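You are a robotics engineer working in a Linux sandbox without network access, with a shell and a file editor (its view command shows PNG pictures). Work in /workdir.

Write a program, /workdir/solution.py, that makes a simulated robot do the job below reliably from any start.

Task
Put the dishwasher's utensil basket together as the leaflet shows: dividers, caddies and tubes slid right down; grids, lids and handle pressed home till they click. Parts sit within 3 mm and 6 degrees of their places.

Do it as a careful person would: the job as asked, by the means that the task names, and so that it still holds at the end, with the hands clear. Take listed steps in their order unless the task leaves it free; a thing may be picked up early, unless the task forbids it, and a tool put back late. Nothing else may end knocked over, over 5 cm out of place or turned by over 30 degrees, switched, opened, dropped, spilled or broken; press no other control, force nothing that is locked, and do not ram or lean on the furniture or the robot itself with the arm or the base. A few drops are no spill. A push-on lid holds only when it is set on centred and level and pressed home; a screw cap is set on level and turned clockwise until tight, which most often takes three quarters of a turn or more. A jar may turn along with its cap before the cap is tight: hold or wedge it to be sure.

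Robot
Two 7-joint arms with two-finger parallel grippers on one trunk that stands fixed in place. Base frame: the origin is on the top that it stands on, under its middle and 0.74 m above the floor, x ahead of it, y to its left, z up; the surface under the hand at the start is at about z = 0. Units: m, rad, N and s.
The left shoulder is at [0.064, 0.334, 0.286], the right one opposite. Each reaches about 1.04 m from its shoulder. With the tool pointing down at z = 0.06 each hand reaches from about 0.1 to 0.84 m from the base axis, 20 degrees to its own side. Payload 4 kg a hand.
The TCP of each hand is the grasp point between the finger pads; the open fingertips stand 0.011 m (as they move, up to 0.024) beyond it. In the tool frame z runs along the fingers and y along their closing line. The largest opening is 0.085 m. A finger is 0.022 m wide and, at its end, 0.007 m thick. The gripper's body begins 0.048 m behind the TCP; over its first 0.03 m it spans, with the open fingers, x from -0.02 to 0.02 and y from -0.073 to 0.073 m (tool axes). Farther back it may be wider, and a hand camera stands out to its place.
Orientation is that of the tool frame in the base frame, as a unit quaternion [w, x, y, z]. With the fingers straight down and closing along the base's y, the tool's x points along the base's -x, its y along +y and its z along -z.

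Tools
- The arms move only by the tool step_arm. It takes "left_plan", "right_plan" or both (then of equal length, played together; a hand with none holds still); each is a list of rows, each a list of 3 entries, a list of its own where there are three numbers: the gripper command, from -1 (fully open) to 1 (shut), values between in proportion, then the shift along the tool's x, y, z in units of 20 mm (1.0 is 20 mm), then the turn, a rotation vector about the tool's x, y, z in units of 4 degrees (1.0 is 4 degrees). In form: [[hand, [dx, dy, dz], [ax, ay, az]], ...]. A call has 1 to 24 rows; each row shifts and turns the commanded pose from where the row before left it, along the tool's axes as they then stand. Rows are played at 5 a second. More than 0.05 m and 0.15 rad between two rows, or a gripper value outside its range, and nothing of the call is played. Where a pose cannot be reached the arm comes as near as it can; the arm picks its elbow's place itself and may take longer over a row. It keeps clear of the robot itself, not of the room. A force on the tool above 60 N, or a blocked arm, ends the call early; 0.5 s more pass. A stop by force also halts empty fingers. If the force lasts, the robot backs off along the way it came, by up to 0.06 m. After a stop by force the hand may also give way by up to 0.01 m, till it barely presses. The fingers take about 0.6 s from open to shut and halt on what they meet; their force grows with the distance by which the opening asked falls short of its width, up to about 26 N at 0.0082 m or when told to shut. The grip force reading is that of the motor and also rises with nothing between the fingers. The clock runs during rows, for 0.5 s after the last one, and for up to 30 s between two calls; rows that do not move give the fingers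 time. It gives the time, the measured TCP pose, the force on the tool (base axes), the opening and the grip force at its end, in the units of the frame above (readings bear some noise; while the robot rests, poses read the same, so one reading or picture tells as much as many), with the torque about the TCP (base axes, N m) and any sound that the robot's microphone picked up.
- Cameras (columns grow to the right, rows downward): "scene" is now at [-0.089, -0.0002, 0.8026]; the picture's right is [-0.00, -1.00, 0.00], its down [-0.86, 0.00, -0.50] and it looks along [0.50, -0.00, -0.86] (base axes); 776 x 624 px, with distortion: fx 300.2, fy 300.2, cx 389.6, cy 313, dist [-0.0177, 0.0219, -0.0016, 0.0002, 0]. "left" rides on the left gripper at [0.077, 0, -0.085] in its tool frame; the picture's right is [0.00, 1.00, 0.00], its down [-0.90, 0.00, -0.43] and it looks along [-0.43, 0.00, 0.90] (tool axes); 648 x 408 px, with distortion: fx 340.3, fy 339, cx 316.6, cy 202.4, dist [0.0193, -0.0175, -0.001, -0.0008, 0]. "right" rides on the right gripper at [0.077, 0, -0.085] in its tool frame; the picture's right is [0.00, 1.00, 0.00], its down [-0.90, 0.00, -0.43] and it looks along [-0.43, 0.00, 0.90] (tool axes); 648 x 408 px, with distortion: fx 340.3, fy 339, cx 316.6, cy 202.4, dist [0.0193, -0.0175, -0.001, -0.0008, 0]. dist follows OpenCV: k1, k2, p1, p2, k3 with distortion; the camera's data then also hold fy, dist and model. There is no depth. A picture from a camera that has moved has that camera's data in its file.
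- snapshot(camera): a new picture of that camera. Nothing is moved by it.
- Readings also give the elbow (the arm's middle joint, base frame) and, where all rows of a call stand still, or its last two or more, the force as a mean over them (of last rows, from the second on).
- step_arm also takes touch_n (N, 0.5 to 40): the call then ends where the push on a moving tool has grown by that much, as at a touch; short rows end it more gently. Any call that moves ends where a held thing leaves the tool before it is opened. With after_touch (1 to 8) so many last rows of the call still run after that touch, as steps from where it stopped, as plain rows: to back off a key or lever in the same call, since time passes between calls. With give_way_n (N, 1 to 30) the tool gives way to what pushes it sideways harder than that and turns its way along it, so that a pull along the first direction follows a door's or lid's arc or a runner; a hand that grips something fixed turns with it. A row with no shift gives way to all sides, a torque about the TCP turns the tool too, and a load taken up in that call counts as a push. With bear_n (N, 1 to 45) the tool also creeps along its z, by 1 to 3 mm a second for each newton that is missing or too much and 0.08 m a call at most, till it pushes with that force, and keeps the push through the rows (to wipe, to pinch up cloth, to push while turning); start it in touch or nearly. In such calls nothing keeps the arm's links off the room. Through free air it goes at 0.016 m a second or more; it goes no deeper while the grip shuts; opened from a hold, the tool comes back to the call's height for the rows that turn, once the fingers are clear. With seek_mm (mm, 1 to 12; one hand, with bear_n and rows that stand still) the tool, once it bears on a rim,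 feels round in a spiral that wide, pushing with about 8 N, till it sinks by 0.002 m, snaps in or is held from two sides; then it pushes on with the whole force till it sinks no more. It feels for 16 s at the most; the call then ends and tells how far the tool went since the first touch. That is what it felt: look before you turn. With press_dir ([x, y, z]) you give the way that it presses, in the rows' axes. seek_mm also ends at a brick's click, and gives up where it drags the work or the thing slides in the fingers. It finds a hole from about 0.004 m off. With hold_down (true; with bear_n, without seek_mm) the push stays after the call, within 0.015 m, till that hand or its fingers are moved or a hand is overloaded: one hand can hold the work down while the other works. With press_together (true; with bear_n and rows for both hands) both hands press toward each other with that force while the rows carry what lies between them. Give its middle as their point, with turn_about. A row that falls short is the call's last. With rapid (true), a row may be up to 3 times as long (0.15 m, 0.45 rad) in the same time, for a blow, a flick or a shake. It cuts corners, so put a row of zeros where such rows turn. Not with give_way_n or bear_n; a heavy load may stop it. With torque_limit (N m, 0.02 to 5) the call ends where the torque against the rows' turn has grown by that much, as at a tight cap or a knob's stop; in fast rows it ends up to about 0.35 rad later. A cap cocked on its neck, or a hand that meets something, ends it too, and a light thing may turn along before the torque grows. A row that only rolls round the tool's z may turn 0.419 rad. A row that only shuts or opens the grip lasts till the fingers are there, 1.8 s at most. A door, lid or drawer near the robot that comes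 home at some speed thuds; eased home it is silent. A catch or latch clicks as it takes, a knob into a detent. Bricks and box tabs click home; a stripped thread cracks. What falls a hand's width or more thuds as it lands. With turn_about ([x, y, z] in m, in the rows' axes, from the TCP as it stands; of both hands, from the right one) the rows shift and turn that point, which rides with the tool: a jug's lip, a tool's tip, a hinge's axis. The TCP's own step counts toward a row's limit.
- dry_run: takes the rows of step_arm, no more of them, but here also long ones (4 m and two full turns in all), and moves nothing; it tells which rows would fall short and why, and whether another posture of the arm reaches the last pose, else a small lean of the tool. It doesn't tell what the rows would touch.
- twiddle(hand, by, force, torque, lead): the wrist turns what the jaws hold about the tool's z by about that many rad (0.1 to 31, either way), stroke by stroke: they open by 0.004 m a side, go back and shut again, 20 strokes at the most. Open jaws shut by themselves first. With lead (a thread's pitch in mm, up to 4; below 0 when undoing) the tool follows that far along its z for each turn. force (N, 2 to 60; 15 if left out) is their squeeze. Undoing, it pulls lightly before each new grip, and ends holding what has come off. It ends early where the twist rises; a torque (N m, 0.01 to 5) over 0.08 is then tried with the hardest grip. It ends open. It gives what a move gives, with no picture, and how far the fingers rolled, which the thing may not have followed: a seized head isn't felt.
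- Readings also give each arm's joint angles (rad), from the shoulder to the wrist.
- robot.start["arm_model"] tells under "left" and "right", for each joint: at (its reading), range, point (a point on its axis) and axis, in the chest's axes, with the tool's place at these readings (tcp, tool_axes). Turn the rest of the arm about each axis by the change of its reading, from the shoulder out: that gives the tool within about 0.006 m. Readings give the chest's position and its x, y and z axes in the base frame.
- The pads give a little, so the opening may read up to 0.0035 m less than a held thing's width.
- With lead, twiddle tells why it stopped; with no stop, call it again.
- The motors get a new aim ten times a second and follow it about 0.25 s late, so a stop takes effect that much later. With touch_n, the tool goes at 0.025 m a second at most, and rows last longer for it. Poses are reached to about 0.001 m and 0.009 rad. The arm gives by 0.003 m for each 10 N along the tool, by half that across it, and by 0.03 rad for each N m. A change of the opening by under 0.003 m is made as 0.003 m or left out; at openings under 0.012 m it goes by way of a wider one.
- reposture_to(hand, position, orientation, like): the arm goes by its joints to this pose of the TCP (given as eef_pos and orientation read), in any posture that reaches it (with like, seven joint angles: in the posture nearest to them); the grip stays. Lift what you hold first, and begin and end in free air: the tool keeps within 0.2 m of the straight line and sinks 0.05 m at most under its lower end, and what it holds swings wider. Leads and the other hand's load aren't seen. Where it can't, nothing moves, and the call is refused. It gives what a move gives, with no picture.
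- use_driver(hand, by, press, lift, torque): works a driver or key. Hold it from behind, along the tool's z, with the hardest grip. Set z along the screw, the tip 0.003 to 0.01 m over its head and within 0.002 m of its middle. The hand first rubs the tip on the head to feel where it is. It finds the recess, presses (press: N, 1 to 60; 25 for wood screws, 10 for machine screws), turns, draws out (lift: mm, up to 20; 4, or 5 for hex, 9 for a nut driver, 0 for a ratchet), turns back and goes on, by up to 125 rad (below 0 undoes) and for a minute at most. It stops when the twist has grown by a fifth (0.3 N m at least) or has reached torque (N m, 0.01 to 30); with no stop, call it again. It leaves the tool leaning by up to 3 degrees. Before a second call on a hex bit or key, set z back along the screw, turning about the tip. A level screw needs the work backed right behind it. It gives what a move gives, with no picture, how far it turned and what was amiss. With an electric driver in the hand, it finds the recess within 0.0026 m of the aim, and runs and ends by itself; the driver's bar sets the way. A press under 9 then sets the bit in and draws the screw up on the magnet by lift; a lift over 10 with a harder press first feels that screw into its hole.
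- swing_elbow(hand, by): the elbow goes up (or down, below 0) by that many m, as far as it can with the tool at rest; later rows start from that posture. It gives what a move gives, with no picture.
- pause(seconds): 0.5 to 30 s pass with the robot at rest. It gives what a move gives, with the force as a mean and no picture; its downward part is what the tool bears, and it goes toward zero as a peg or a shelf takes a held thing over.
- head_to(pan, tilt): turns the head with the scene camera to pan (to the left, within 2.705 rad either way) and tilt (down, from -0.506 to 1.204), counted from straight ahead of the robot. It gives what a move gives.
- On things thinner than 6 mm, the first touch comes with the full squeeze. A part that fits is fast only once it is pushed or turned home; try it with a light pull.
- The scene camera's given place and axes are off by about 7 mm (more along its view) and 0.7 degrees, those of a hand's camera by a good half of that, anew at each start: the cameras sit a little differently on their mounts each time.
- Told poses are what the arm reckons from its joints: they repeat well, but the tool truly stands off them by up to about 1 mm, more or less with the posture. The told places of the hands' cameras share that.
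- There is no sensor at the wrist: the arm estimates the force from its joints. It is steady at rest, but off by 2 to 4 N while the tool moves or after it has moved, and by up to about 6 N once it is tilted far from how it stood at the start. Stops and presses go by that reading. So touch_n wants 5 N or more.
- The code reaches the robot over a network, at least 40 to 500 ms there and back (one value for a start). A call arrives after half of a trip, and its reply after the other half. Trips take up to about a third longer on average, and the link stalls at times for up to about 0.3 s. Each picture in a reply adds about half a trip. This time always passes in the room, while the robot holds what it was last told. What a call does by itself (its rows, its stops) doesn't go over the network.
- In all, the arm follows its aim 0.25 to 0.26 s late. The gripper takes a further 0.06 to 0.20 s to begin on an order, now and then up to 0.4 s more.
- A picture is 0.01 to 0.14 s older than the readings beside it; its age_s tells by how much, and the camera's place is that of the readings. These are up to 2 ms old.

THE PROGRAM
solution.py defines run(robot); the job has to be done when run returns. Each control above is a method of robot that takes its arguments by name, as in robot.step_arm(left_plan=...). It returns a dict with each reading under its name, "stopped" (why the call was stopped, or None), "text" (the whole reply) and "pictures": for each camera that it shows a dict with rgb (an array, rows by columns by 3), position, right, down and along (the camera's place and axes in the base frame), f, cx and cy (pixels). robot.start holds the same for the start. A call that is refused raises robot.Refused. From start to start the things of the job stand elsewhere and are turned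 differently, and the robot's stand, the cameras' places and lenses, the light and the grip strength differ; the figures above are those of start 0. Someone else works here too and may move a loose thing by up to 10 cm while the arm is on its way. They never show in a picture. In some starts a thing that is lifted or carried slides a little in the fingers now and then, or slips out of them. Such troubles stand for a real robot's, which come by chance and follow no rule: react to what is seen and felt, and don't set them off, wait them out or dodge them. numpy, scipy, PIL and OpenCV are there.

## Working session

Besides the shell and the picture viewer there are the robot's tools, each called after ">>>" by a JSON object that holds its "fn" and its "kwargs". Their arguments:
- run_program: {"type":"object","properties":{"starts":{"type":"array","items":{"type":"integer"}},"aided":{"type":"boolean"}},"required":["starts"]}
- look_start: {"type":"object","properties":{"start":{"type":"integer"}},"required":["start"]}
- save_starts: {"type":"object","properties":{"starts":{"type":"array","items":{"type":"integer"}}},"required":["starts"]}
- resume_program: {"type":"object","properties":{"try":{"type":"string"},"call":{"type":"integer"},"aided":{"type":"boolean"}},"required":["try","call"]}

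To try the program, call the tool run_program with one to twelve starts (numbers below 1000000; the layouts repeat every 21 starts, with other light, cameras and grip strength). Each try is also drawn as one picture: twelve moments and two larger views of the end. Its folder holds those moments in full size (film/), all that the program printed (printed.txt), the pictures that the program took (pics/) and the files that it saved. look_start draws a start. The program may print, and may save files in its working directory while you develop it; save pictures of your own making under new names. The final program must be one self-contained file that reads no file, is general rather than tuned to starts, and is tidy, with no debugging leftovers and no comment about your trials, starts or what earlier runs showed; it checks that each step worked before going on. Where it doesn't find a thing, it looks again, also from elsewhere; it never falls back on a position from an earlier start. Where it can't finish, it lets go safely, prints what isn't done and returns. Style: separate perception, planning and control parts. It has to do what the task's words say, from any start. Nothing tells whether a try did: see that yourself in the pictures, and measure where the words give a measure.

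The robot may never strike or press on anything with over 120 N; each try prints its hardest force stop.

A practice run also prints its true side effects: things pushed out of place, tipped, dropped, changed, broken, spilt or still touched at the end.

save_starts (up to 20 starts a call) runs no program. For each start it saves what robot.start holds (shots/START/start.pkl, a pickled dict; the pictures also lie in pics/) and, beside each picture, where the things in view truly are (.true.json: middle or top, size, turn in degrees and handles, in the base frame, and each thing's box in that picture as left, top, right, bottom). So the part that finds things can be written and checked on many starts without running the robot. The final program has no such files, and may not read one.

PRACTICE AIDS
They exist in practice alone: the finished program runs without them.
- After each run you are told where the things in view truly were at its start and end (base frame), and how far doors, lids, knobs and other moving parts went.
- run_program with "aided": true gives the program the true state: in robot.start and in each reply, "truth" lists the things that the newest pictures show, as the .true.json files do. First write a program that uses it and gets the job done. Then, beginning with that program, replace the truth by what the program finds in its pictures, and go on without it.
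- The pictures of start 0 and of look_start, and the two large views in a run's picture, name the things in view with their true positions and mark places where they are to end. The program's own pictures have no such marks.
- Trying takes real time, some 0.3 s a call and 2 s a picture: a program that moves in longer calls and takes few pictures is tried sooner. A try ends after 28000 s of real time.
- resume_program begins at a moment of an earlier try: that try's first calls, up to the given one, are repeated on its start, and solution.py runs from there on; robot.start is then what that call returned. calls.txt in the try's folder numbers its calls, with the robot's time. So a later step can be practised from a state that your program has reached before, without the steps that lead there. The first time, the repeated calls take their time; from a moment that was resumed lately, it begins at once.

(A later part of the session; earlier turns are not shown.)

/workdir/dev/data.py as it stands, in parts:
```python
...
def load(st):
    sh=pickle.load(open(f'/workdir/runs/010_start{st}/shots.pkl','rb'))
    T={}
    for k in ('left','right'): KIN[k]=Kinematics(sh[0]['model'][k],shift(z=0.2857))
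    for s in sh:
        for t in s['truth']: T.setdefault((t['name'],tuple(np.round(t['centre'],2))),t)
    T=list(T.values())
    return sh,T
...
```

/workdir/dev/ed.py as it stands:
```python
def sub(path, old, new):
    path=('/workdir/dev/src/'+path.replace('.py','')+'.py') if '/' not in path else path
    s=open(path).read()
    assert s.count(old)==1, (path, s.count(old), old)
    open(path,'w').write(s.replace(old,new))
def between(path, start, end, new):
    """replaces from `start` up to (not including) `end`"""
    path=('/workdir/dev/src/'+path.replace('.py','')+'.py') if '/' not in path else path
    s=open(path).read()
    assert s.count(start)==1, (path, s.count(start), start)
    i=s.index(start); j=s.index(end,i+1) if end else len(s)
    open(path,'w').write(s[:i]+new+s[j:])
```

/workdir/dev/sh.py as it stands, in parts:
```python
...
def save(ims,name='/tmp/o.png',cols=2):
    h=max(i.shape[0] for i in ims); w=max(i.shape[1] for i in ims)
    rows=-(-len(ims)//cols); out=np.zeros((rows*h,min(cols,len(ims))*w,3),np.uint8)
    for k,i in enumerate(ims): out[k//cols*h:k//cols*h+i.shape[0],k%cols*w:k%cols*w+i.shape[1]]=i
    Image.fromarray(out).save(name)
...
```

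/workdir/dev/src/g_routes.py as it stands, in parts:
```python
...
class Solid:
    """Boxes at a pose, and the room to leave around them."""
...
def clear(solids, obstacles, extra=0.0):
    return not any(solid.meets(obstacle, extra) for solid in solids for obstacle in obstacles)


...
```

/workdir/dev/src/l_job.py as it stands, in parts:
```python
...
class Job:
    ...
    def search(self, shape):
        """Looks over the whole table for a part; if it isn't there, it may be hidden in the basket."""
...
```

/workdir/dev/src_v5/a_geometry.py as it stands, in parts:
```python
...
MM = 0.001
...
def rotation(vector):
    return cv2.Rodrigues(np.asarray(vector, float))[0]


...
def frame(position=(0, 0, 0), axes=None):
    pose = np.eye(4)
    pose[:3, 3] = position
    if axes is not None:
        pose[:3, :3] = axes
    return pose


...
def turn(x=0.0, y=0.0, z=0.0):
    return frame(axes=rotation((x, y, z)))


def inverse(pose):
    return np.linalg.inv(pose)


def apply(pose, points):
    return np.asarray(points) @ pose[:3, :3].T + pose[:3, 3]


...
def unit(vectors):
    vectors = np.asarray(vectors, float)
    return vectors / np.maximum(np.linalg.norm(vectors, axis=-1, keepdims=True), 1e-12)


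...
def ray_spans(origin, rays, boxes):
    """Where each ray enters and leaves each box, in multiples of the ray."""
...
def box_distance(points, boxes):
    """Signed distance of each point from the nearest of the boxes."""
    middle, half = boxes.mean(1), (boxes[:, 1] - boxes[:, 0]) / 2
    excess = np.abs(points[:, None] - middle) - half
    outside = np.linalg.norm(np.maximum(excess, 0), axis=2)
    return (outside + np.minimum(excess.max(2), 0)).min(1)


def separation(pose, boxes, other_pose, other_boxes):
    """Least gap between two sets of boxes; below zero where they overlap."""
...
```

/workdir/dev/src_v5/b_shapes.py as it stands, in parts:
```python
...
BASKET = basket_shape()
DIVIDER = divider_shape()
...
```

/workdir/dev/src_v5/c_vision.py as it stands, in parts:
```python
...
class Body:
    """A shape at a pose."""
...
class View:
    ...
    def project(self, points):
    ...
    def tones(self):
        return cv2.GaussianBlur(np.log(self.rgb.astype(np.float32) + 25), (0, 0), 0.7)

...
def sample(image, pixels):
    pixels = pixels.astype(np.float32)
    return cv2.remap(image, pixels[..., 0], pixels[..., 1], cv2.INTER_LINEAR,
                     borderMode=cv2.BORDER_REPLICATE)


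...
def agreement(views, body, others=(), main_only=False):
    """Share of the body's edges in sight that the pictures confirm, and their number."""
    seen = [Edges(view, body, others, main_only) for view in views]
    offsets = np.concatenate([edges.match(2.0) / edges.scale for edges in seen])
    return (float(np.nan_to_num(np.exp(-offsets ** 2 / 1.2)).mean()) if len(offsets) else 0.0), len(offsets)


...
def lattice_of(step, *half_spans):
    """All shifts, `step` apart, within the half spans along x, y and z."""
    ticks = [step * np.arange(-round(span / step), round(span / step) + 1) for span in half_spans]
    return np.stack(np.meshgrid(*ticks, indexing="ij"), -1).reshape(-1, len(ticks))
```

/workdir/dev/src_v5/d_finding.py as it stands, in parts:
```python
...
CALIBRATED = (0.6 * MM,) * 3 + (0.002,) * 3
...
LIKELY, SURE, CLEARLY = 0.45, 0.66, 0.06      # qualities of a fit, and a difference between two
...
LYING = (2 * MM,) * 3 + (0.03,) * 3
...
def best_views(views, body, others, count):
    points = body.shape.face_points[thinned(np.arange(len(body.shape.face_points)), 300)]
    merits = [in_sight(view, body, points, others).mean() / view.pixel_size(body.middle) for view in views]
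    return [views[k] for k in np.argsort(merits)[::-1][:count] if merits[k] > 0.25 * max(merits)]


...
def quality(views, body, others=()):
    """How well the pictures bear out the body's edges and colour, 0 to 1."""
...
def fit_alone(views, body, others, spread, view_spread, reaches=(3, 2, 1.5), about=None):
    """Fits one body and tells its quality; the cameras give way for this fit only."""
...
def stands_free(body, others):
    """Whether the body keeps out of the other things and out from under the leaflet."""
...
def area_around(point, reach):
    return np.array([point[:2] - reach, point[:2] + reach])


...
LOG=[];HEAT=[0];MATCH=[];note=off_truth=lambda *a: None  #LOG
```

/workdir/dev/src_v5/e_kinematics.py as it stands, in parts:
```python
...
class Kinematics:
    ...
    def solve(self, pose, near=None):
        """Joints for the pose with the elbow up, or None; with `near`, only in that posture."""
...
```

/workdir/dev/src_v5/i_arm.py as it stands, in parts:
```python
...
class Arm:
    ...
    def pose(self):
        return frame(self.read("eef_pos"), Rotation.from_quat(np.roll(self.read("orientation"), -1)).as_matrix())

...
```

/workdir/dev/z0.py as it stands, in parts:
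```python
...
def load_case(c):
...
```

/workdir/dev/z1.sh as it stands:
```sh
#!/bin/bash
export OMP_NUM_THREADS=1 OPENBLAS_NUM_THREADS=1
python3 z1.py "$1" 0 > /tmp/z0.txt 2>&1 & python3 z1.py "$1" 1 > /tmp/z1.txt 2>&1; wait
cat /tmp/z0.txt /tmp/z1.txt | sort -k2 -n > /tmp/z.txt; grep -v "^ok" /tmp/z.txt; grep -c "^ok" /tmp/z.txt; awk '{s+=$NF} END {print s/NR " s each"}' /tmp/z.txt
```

View /tmp/o.png

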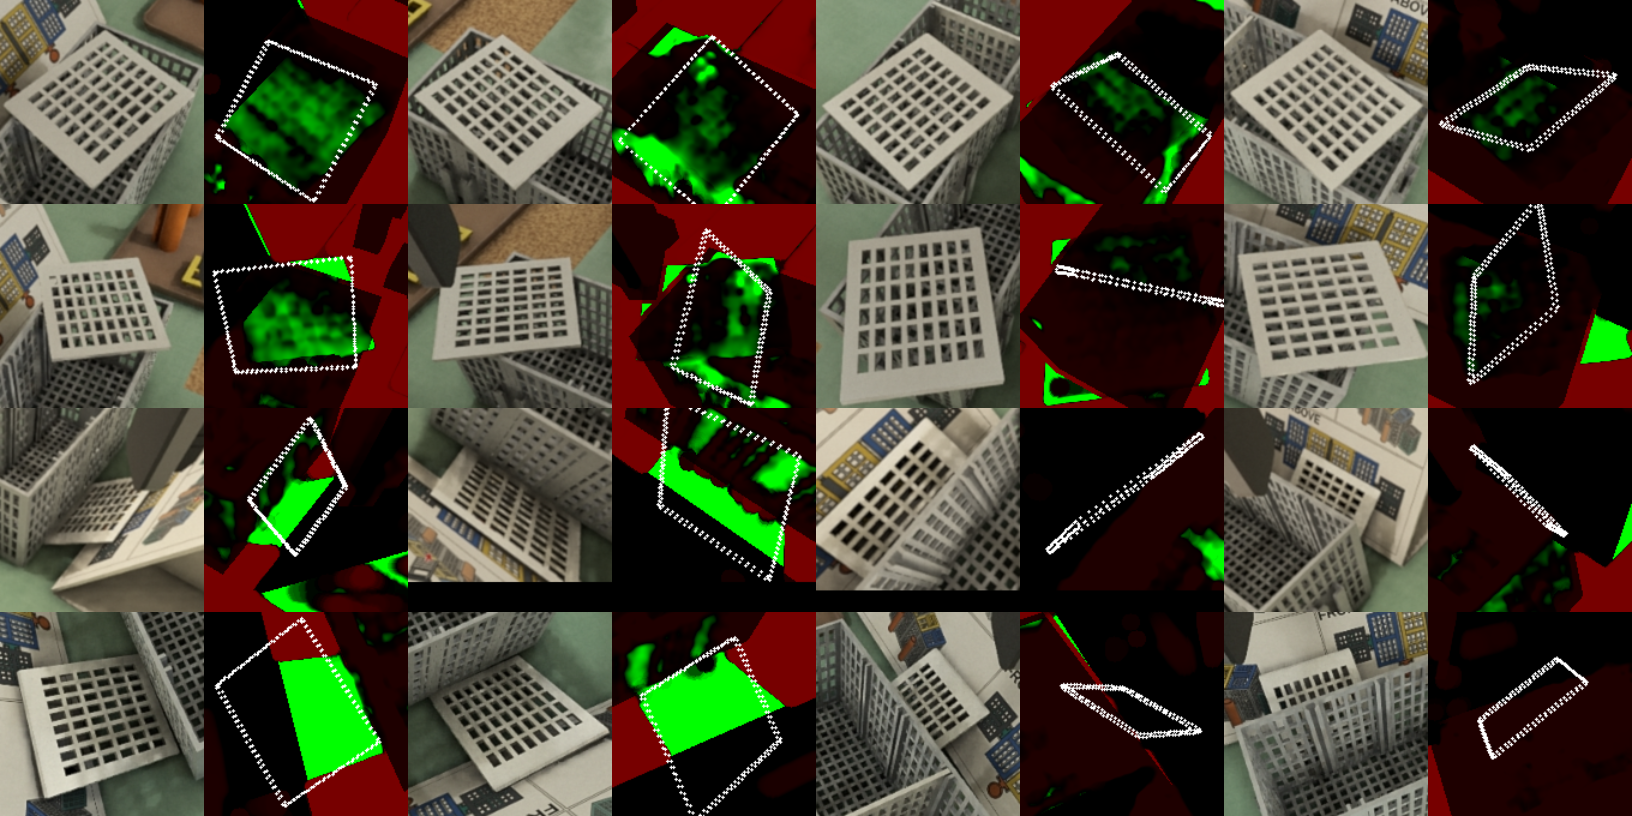

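```bash
cd /workdir/dev && cat sh.py | head -40; cat > q1.py <<'EOF'
from z0 import *
from scipy.spatial import cKDTree
def rays_of(view, pixels):
    matrix = np.array([[view.focal[0], 0, view.centre[0]], [0, view.focal[1], view.centre[1]], [0, 0, 1]])
    flat = cv2.undistortPoints(np.asarray(pixels, float)[:, None], matrix, view.distortion)[:, 0]
    return np.column_stack([flat, np.ones(len(flat))]) @ view.pose[:3, :3].T

def hole_centres(view):
    brightness = cv2.GaussianBlur(view.tones.mean(2), (0, 0), 0.6)
    top = cv2.morphologyEx(brightness, cv2.MORPH_CLOSE, cv2.getStructuringElement(cv2.MORPH_ELLIPSE, (13, 13)))
    depth = top - brightness
    dark = (depth > 0.45 * cv2.dilate(depth, np.ones((5, 5)))) & (depth > 0.07)
    _, _, stats, centres = cv2.connectedComponentsWithStats(dark.astype(np.uint8), connectivity=4)
    return centres[(stats[:, 4] > 4) & (stats[:, 4] < 250)]

def hole_grids(centres):
    tree, taken = cKDTree(centres), np.zeros(len(centres), bool)
    cells = lattice_of(1, 8, 8)
    for seed, centre in enumerate(centres):
        if taken[seed]: continue
        steps = centres[tree.query(centre, 9)[1][1:]] - centre
        second = next((s for s in steps if abs(unit(s) @ unit(steps[0])) < 0.8), None)
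        if second is None or np.linalg.norm(second) > 30: continue
        predicted, matched = centre + cells @ np.array([steps[0], second]), ~cells.any(1)
        for _ in range(8):
            near = np.abs(cells[:, None] - cells[matched]).max(2).min(1) < 2
            misses, nearest = tree.query(predicted)
            matched = near & (misses < 0.2 * np.linalg.norm(steps[0]) + 0.4)
            if matched.sum() < 6: break
            terms = np.column_stack([cells, np.ones(len(cells)), *([cells ** 2, cells.prod(1)] if matched.sum() > 12 else [])])
            w = np.r_[1e-3, 1e-3, 1e-3, 3, 3, 3][:terms.shape[1]]
            A = terms[matched]
            predicted = terms @ np.linalg.solve(A.T @ A + np.diag(w), A.T @ centres[nearest[matched]])
        if matched.sum() >= 9 and not taken[nearest[matched]].mean() > 0.7:
            taken[nearest[matched]] = True
            yield cells[matched], centres[nearest[matched]]

def explained(view, pixels, known):
    rays, eye = unit(rays_of(view, pixels)), view.pose[:3, 3]
    def first(pose, boxes):
        enter, leave = ray_spans(apply(inverse(pose), eye), rays @ pose[:3, :3], boxes)
        return np.where(enter < leave, enter, 9).min(1)
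    hull = np.min([first(b.pose, b.shape.hull) for b in known if b.shape.perforated], axis=0)
    bars = np.min([first(b.pose, b.shape.bars) for b in known if b.shape.perforated], axis=0)
    return (bars > hull + 3 * MM).mean()
if __name__ == '__main__':
  cases=pickle.load(open('cases.pkl','rb')); ims=[]
  for i in map(int,sys.argv[1:]):
    shape,views,W,spot,truth=load_case(cases[i]); c=np.array(truth[0]['centre'])
    for v in views:
        t=time.time(); cs=hole_centres(v); gs=list(hole_grids(cs)); im=cv2.resize(v.rgb,None,fx=2,fy=2)
        for p in cs: cv2.circle(im,tuple((2*p+.5).astype(int)),1,(0,0,255),-1)
        for cells,px in gs:
            e=explained(v,px,W)
            for p in px: cv2.circle(im,tuple((2*p+.5).astype(int)),2,(255,0,0) if e>0.75 else (0,255,0),-1)
        u=(2*v.project(c[None])[0]).astype(int); a=np.pad(im,((400,400),(400,400),(0,0))); x,y=np.clip(u,-200,[1480,1000])+400
        ims.append(np.ascontiguousarray(a[y-170:y+170,x-200:x+200][::-1,::-1])); print(i,len(cs),len(gs),round(time.time()-t,2),end=' | ')
  save(ims,cols=4)
EOF
python3 q1.py 96 100 87 56
```

```text
"""helpers for the run shots"""
from dv import *
from h_ways import *
import glob
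BYNAME={s.name:s for s in (BASKET,DIVIDER,HANDLE,CADDY,TUBE,SPOON_GRID,FORK_GRID,LID,TRAY,LEAFLET)}
KIN={}
def loadrun(run,st):
    d=pickle.load(open(f'/workdir/runs/{run:03d}_start{st}/shots.pkl','rb'))
    for k in ('left','right'): KIN[k]=Kinematics(d['model'][k],shift(z=0.2857))
    return d['shots']
def view_of(s,mount=None):
    s=dict(s); s['rgb']=cv2.imdecode(s['rgb'],1)
    v=View(s,s['mount'] if mount is None else mount); v.tool=s['tool']; v.blinds.append((s['tool'],finger_boxes(s['opening'])))
    for k,q in s['joints'].items():
        v.blinds+=KIN[k].links(np.array(q))+[(frame(KIN[k].shoulder*(1,1,0)),block(46,46,(0,335))[None])]
        if k!=s['cam']: v.blinds.append((KIN[k].forward(np.array(q))[0],hand_boxes(s['openings'][k])))
    return v
def world_of(s): return [Body(BYNAME[n],p.copy()) for n,p in s['world']]
def save(ims,name='/tmp/o.png',cols=2):
    h=max(i.shape[0] for i in ims); w=max(i.shape[1] for i in ims)
    rows=-(-len(ims)//cols); out=np.zeros((rows*h,min(cols,len(ims))*w,3),np.uint8)
    for k,i in enumerate(ims): out[k//cols*h:k//cols*h+i.shape[0],k%cols*w:k%cols*w+i.shape[1]]=i
    Image.fromarray(out).save(name)
if __name__=='__main__':
    sh=loadrun(int(sys.argv[1]),int(sys.argv[2])); ims=[]
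    for k in eval(sys.argv[3]):
        im=np.ascontiguousarray(cv2.imdecode(sh[k]['rgb'],1)[::-1,::-1]); cv2.putText(im,f"p{k} {sh[k]['cam']} {sh[k]['t']:.0f}s",(5,20),0,0.6,(255,0,0),2); ims.append(im)
    save(ims,cols=int(sys.argv[4]) if len(sys.argv)>4 else 2)
96 582 7 0.14 | 96 475 10 0.13 | 96 514 5 0.12 | 96 426 9 0.11 | 100 654 5 0.14 | 100 527 6 0.12 | 100 510 5 0.11 | 100 501 11 0.14 | 87 453 7 0.12 | 87 369 7 0.09 | 87 460 7 0.11 | 87 365 6 0.09 | 56 413 5 0.1 | 56 589 7 0.15 | 56 401 4 0.1 | 56 498 8 0.11 | 
```

View /tmp/o.png

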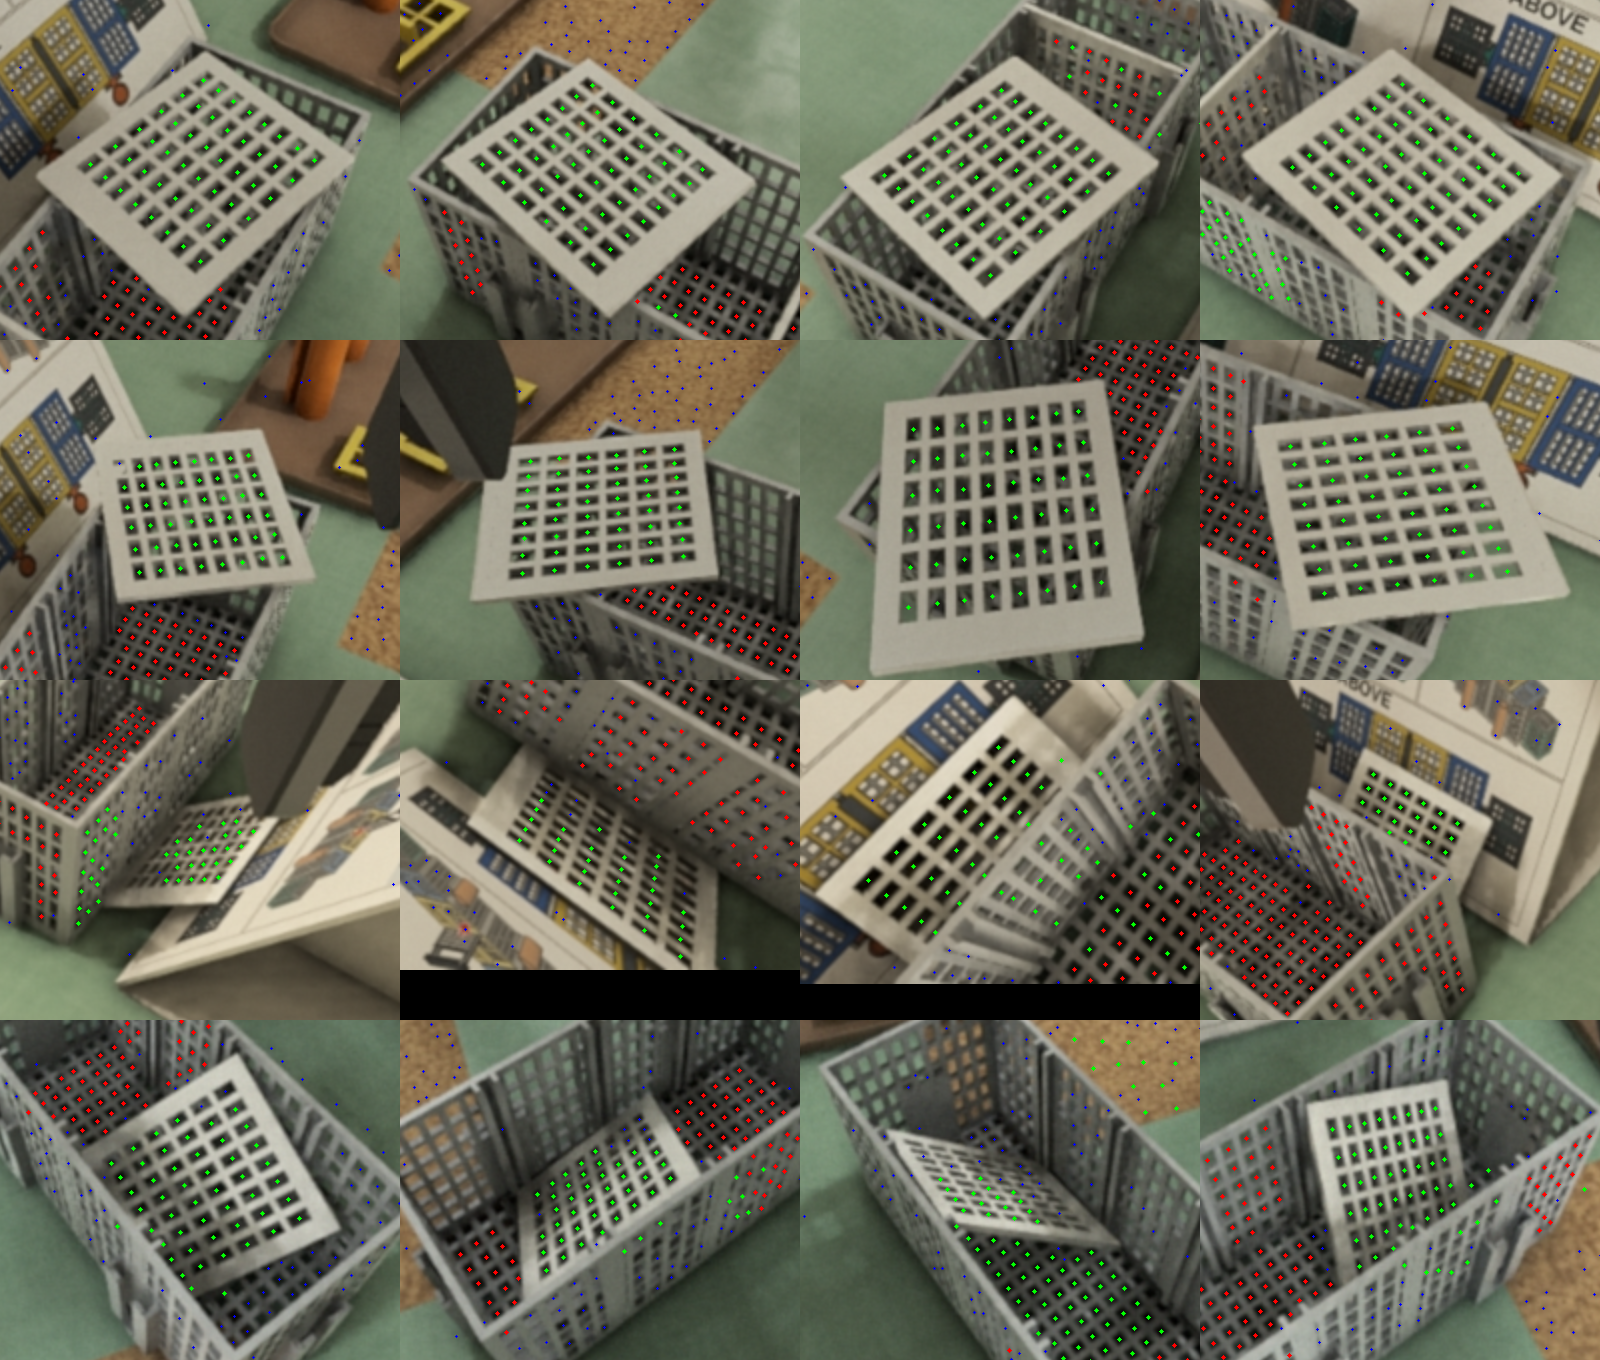

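```bash
cd /workdir/dev && cat > q2.py <<'EOF'
from z0 import *
from scipy.spatial import cKDTree
from functools import lru_cache
PITCH = np.array([0, 8.67, 12.85]) * MM
FIRST = np.array([0, -3.5 * 8.67, 51 - 2.5 * 12.85]) * MM
def flat_of(view, pixels):
    return cv2.undistortPoints(((pixels - view.centre) / view.focal)[:, None], np.eye(3), view.distortion)[:, 0]

@lru_cache(maxsize=16)
def hollows(view):
    brightness = cv2.GaussianBlur(view.tones.mean(2), (0, 0), 0.6)
    depth = cv2.morphologyEx(brightness, cv2.MORPH_BLACKHAT, cv2.getStructuringElement(cv2.MORPH_ELLIPSE, (13, 13)))
    return depth / np.maximum(cv2.dilate(depth, np.ones((5, 5))), 0.15)

def hole_grids(view):
    _, _, stats, centres = cv2.connectedComponentsWithStats((hollows(view) > 0.45).astype(np.uint8), connectivity=4)
    keep = (stats[:, 4] > 4) & (stats[:, 4] < 250)
    centres, sizes = centres[keep], np.log(stats[keep, 4])
    tree, taken = cKDTree(centres), np.zeros(len(centres), bool)
    cells = lattice_of(1, 8, 8)
    terms = np.column_stack([np.ones(len(cells)), cells, cells ** 2, cells.prod(1)])
    for seed, centre in enumerate(centres):
        steps = centres[tree.query(centre, 9)[1][1:]] - centre
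        second = next((step for step in steps if abs(unit(step) @ unit(steps[0])) < 0.8), None)
        if taken[seed] or second is None or np.linalg.norm(second) > 30: continue
        expected, matched = centre + cells @ np.array([steps[0], second]), ~cells.any(1)
        for _ in range(10):
            misses, nearest = tree.query(expected)
            matched = (np.abs(cells[:, None] - cells[matched]).sum(2).min(1) < 2) & (misses < 0.15 * np.linalg.norm(steps[0]) + 0.6) & (np.abs(sizes[nearest] - sizes[seed]) < 0.9)
            if matched.sum() < 4: break
            A = terms[matched]
            expected = terms @ np.linalg.solve(A.T @ A + np.diag([1e-6] * 3 + [10] * 3), A.T @ centres[nearest[matched]])
        if matched.sum() >= 9 and taken[nearest[matched]].mean() < 0.7:
            taken[nearest[matched]] = True
            yield cells[matched], flat_of(view, centres[nearest[matched]])

def explained(view, flat, known):
    rays, eye = unit(np.column_stack([flat, np.ones(len(flat))]) @ view.pose[:3, :3].T), view.pose[:3, 3]
    def first(pose, boxes):
        enter, leave = ray_spans(apply(inverse(pose), eye), rays @ pose[:3, :3], boxes)
        return np.where(enter < leave, enter, 9).min(1)
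    hull = np.min([first(b.pose, b.shape.hull) for b in known if b.shape.perforated], axis=0)
    bars = np.min([first(b.pose, b.shape.bars) for b in known if b.shape.perforated], axis=0)
    return (bars > hull + 3 * MM).mean()

def planes(views, view, cells, flat, area):
    eye = view.pose[:3, 3]
    for shear, order in product((0, 1, -1), (1, -1)):
        index = (cells + np.outer(cells[:, 1], (shear, 0)))[:, ::order]
        index = index - np.median(index, axis=0).round()
        spots = np.column_stack([np.zeros(len(index)), index]) * PITCH
        _, turns, places, errors = cv2.solvePnPGeneric(spots, flat, np.eye(3), None, flags=cv2.SOLVEPNP_IPPE)
        for vector, place in zip(turns, places):
            pose = view.pose @ frame(place.ravel(), rotation(vector))
            shifts = np.outer(np.linspace(-0.06, 0.06, 25), pose[:3, 3] - eye)
            holes, bars = (apply(pose, spots + k * PITCH) + shifts[:, None] for k in (0, 0.5))
            score = sum(np.maximum(0, (sample(hollows(v), v.project(holes)) - sample(hollows(v), v.project(bars))).sum(1)) for v in views if v is not view)
            pose = frame(shifts[score.argmax()]) @ pose
            if -8 * MM < pose[2, 3] < 0.17 and np.all((area[0] < pose[:2, 3]) & (pose[:2, 3] < area[1])):
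                yield score.max() / (len(spots) + 20), pose, index

def find_by_holes(views, known, area, count):
    guesses = [plane for view in views for cells, flat in hole_grids(view) if explained(view, flat, known) < 0.8
               for plane in planes(views, view, cells, flat, area)]
    found = []
    for score, plane, index in sorted(guesses, key=lambda guess: -guess[0])[:8]:
        others = [*known, *found]
        if any(box_distance(apply(inverse(o.pose), plane[None, :3, 3]), o.shape.hull)[0] < 0 for o in found): continue
        trials = []
        for column, row, way in product(range(8), range(6), (1, -1)):
            cell = way * index + (column, row)
            if ((cell >= 0) & (cell < (8, 6))).all(1).mean() > 0.8:
                trials.append(Body(DIVIDER, plane @ turn(x=np.pi * (way < 0)) @ frame(-FIRST - PITCH * (0, column, row))))
        depth = lambda body: -min(separation(body.pose, DIVIDER.hull, o.pose, o.shape.hull) for o in others)
        trials = [b for b in trials if depth(b) < 10 * MM and Solid(b.pose, DIVIDER.hull).low[2] > -10 * MM]
        if not trials: continue
        seeing = best_views(views, trials[0], others, 4)
        if not seeing: continue
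        scores = search(seeing, trials[0], [b.pose for b in trials], lattice_of(2 * MM, 2 * MM, 2 * MM, 2 * MM), 2 * MM, others).max(1)
        results = [(trials[k], fit_alone(seeing, trials[k], others, (3 * MM,) * 3 + (0.08,) * 3, CALIBRATED, (3, 3, 2, 1.5))) for k in np.argsort(-scores)[:4]]
        body, merit = max(results, key=lambda r: r[1] + agreement(seeing, r[0], others, True)[0])
        LOG.append((score, len(index), len(trials), body, merit, depth(body)))
        if merit > LIKELY + 0.1 and depth(body) < 4 * MM and stands_free(body, others):
            found.append(body)
        if len(found) == count: break
    return found
def err(body,truth): return min(np.linalg.norm(body.middle-t['centre']) for t in truth)/MM if truth else 999
if __name__ == '__main__':
  cases=pickle.load(open('cases.pkl','rb')); sel=sys.argv[1]; half=int(sys.argv[2])
  todo=[i for i,c in enumerate(cases) if c[3]=='divider' and (sel=='all' or str(i) in sel.split(','))]
  for i in todo[half::2] if half<2 else todo:
    c=cases[i]; shape,views,W,spot,truth=load_case(c); LOG.clear(); t0=time.process_time()
    found=find_by_holes(views,W,area_around(spot,0.2),max(1,len(truth)))
    inb=['B' if box_distance(apply(inverse(W[0].pose),np.array([t['centre']])),BASKET.bounds[None])[0]<0 else '' for t in truth]
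    es=[err(b,truth) for b in found]; verdict='WRONG' if any(e>4 for e in es) else 'ok' if len(es)==len(truth) else 'MISS'
    print(verdict,i,c[0],c[1],c[2][0],' '.join(f"{i}z{t['centre'][2]/MM:.0f}t{t['tilt']}" for t,i in zip(truth,inb)),'|',
          ' ; '.join(f"s{s:.2f} n{n} t{nt} m{m:.2f} e{err(b,truth):.0f} d{d/MM:.0f}" for s,n,nt,b,m,d in LOG[:4]),f'{time.process_time()-t0:.0f}s',flush=True)
EOF
sed 's/z1.py/q2.py/g' z1.sh > q2.sh; chmod +x q2.sh; ./q2.sh all | cut -c1-200
```

```text
MISS 15 16 2 39 Bz49t95 Bz35t51 | s1.58 n53 t4 m0.34 e157 d-54 ; s1.51 n38 t14 m0.34 e157 d-54 ; s1.42 n53 t4 m0.34 e157 d-54 ; s1.39 n39 t14 m0.34 e157 d-54 3s
WRONG 50 20 14 37 Bz52t0 | s0.49 n25 t8 m0.51 e5 d4 ; s0.47 n25 t10 m0.60 e5 d3 2s
MISS 61 21 18 76 Bz35t51 | s1.45 n47 t9 m0.74 e7 d4 ; s1.44 n47 t9 m0.74 e7 d4 ; s1.14 n34 t6 m0.74 e7 d4 ; s0.88 n12 t25 m0.74 e7 d4 4s
WRONG 91 24 29 35 z41t90 | s0.38 n27 t24 m0.58 e9 d-27 1s
52
1.17857 s each
```

```bash
cd /workdir/dev && python3 - <<'EOF'
from ed import *
between('./q2.py', "        scores = search(seeing, trials[0]", "        LOG.append((score", '''        scores = search(seeing, trials[0], [b.pose for b in trials], lattice_of(2 * MM, 2 * MM, 2 * MM, 2 * MM), 2 * MM, others).max(1)
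        body = trials[scores.argmax()]; rough = body.pose
        fit_alone(seeing, body, others, (3 * MM,) * 3 + (0.08,) * 3, CALIBRATED, (3, 3, 2, 1.5))
        trials = [Body(DIVIDER, body.pose @ inverse(rough) @ (rough if b is body else b.pose)) for b in trials]
        body = max(trials, key=lambda b: quality(seeing, b, others) + agreement(seeing, b, others, True)[0] - max(0, depth(b)) / (30 * MM))
        merit = fit_alone(seeing, body, others, LYING, CALIBRATED)
''')
sub('./q2.py', "if c[3]=='divider' and (sel=='all' or str(i) in sel.split(','))", "if (c[3]=='divider')!=(sel=='neg') and (sel in ('all','neg') or str(i) in sel.split(','))")
sub('./q2.py', "LOG.clear(); t0=time.process_time()", "LOG.clear(); t0=time.process_time(); truth=truth*(sel!='neg')")
EOF
./q2.sh all | cut -c1-200; grep -o "m0.[0-9]* e[0-3] " /tmp/z.txt | sort | head -5 | tr '\n' ' '; ./q2.sh neg | cut -c1-200; grep -o "m0.[0-9]* e999 d[-0-9]*" /tmp/z.txt | sort | tail -12 | tr '\n' ' '
```

```text
MISS 15 16 2 39 Bz49t95 Bz35t51 | s1.58 n53 t4 m0.34 e157 d-54 ; s1.51 n38 t14 m0.34 e157 d-54 ; s1.42 n53 t4 m0.34 e157 d-54 ; s1.39 n39 t14 m0.34 e157 d-54 3s
WRONG 50 20 14 37 Bz52t0 | s0.49 n25 t8 m0.52 e5 d4 ; s0.47 n25 t10 m0.59 e5 d3 2s
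MISS 70 22 17 29 Bz51t15 | s0.53 n37 t10 m0.54 e6 d1 ; s0.20 n37 t2 m0.32 e118 d-25 ; s0.17 n37 t2 m0.23 e73 d6 2s
MISS 91 24 29 35 z41t90 | s0.38 n27 t24 m0.53 e17 d-32 ; s0.22 n9 t32 m0.36 e217 d-2 4s
52
1.28571 s each
m0.68 e1  m0.70 e2  m0.71 e1  m0.72 e1  m0.73 e1  WRONG 5 16 1 44  | s1.62 n47 t10 m0.77 e999 d-0 1s
WRONG 7 16 1 54  | s1.19 n34 t14 m0.82 e999 d-1 2s
WRONG 8 16 1 59  | s1.32 n34 t22 m0.82 e999 d-0 2s
WRONG 9 16 1 64  | s1.52 n47 t10 m0.87 e999 d0 2s
WRONG 29 16 5 51  | s1.87 n47 t10 m0.76 e999 d-2 1s
WRONG 30 16 5 56  | s1.84 n47 t10 m0.75 e999 d-2 2s
WRONG 31 16 5 61  | s1.52 n48 t10 m0.76 e999 d-0 1s
WRONG 38 16 9 43  | s1.67 n47 t9 m0.89 e999 d2 2s
WRONG 39 16 9 48  | s1.20 n31 t16 m0.90 e999 d1 2s
46
3.61818 s each
m0.47 e999 d-1 m0.51 e999 d4 m0.64 e999 d4 m0.75 e999 d-2 m0.76 e999 d-0 m0.76 e999 d-2 m0.77 e999 d-0 m0.82 e999 d-0 m0.82 e999 d-1 m0.87 e999 d0 m0.89 e999 d2 m0.90 e999 d1 
```

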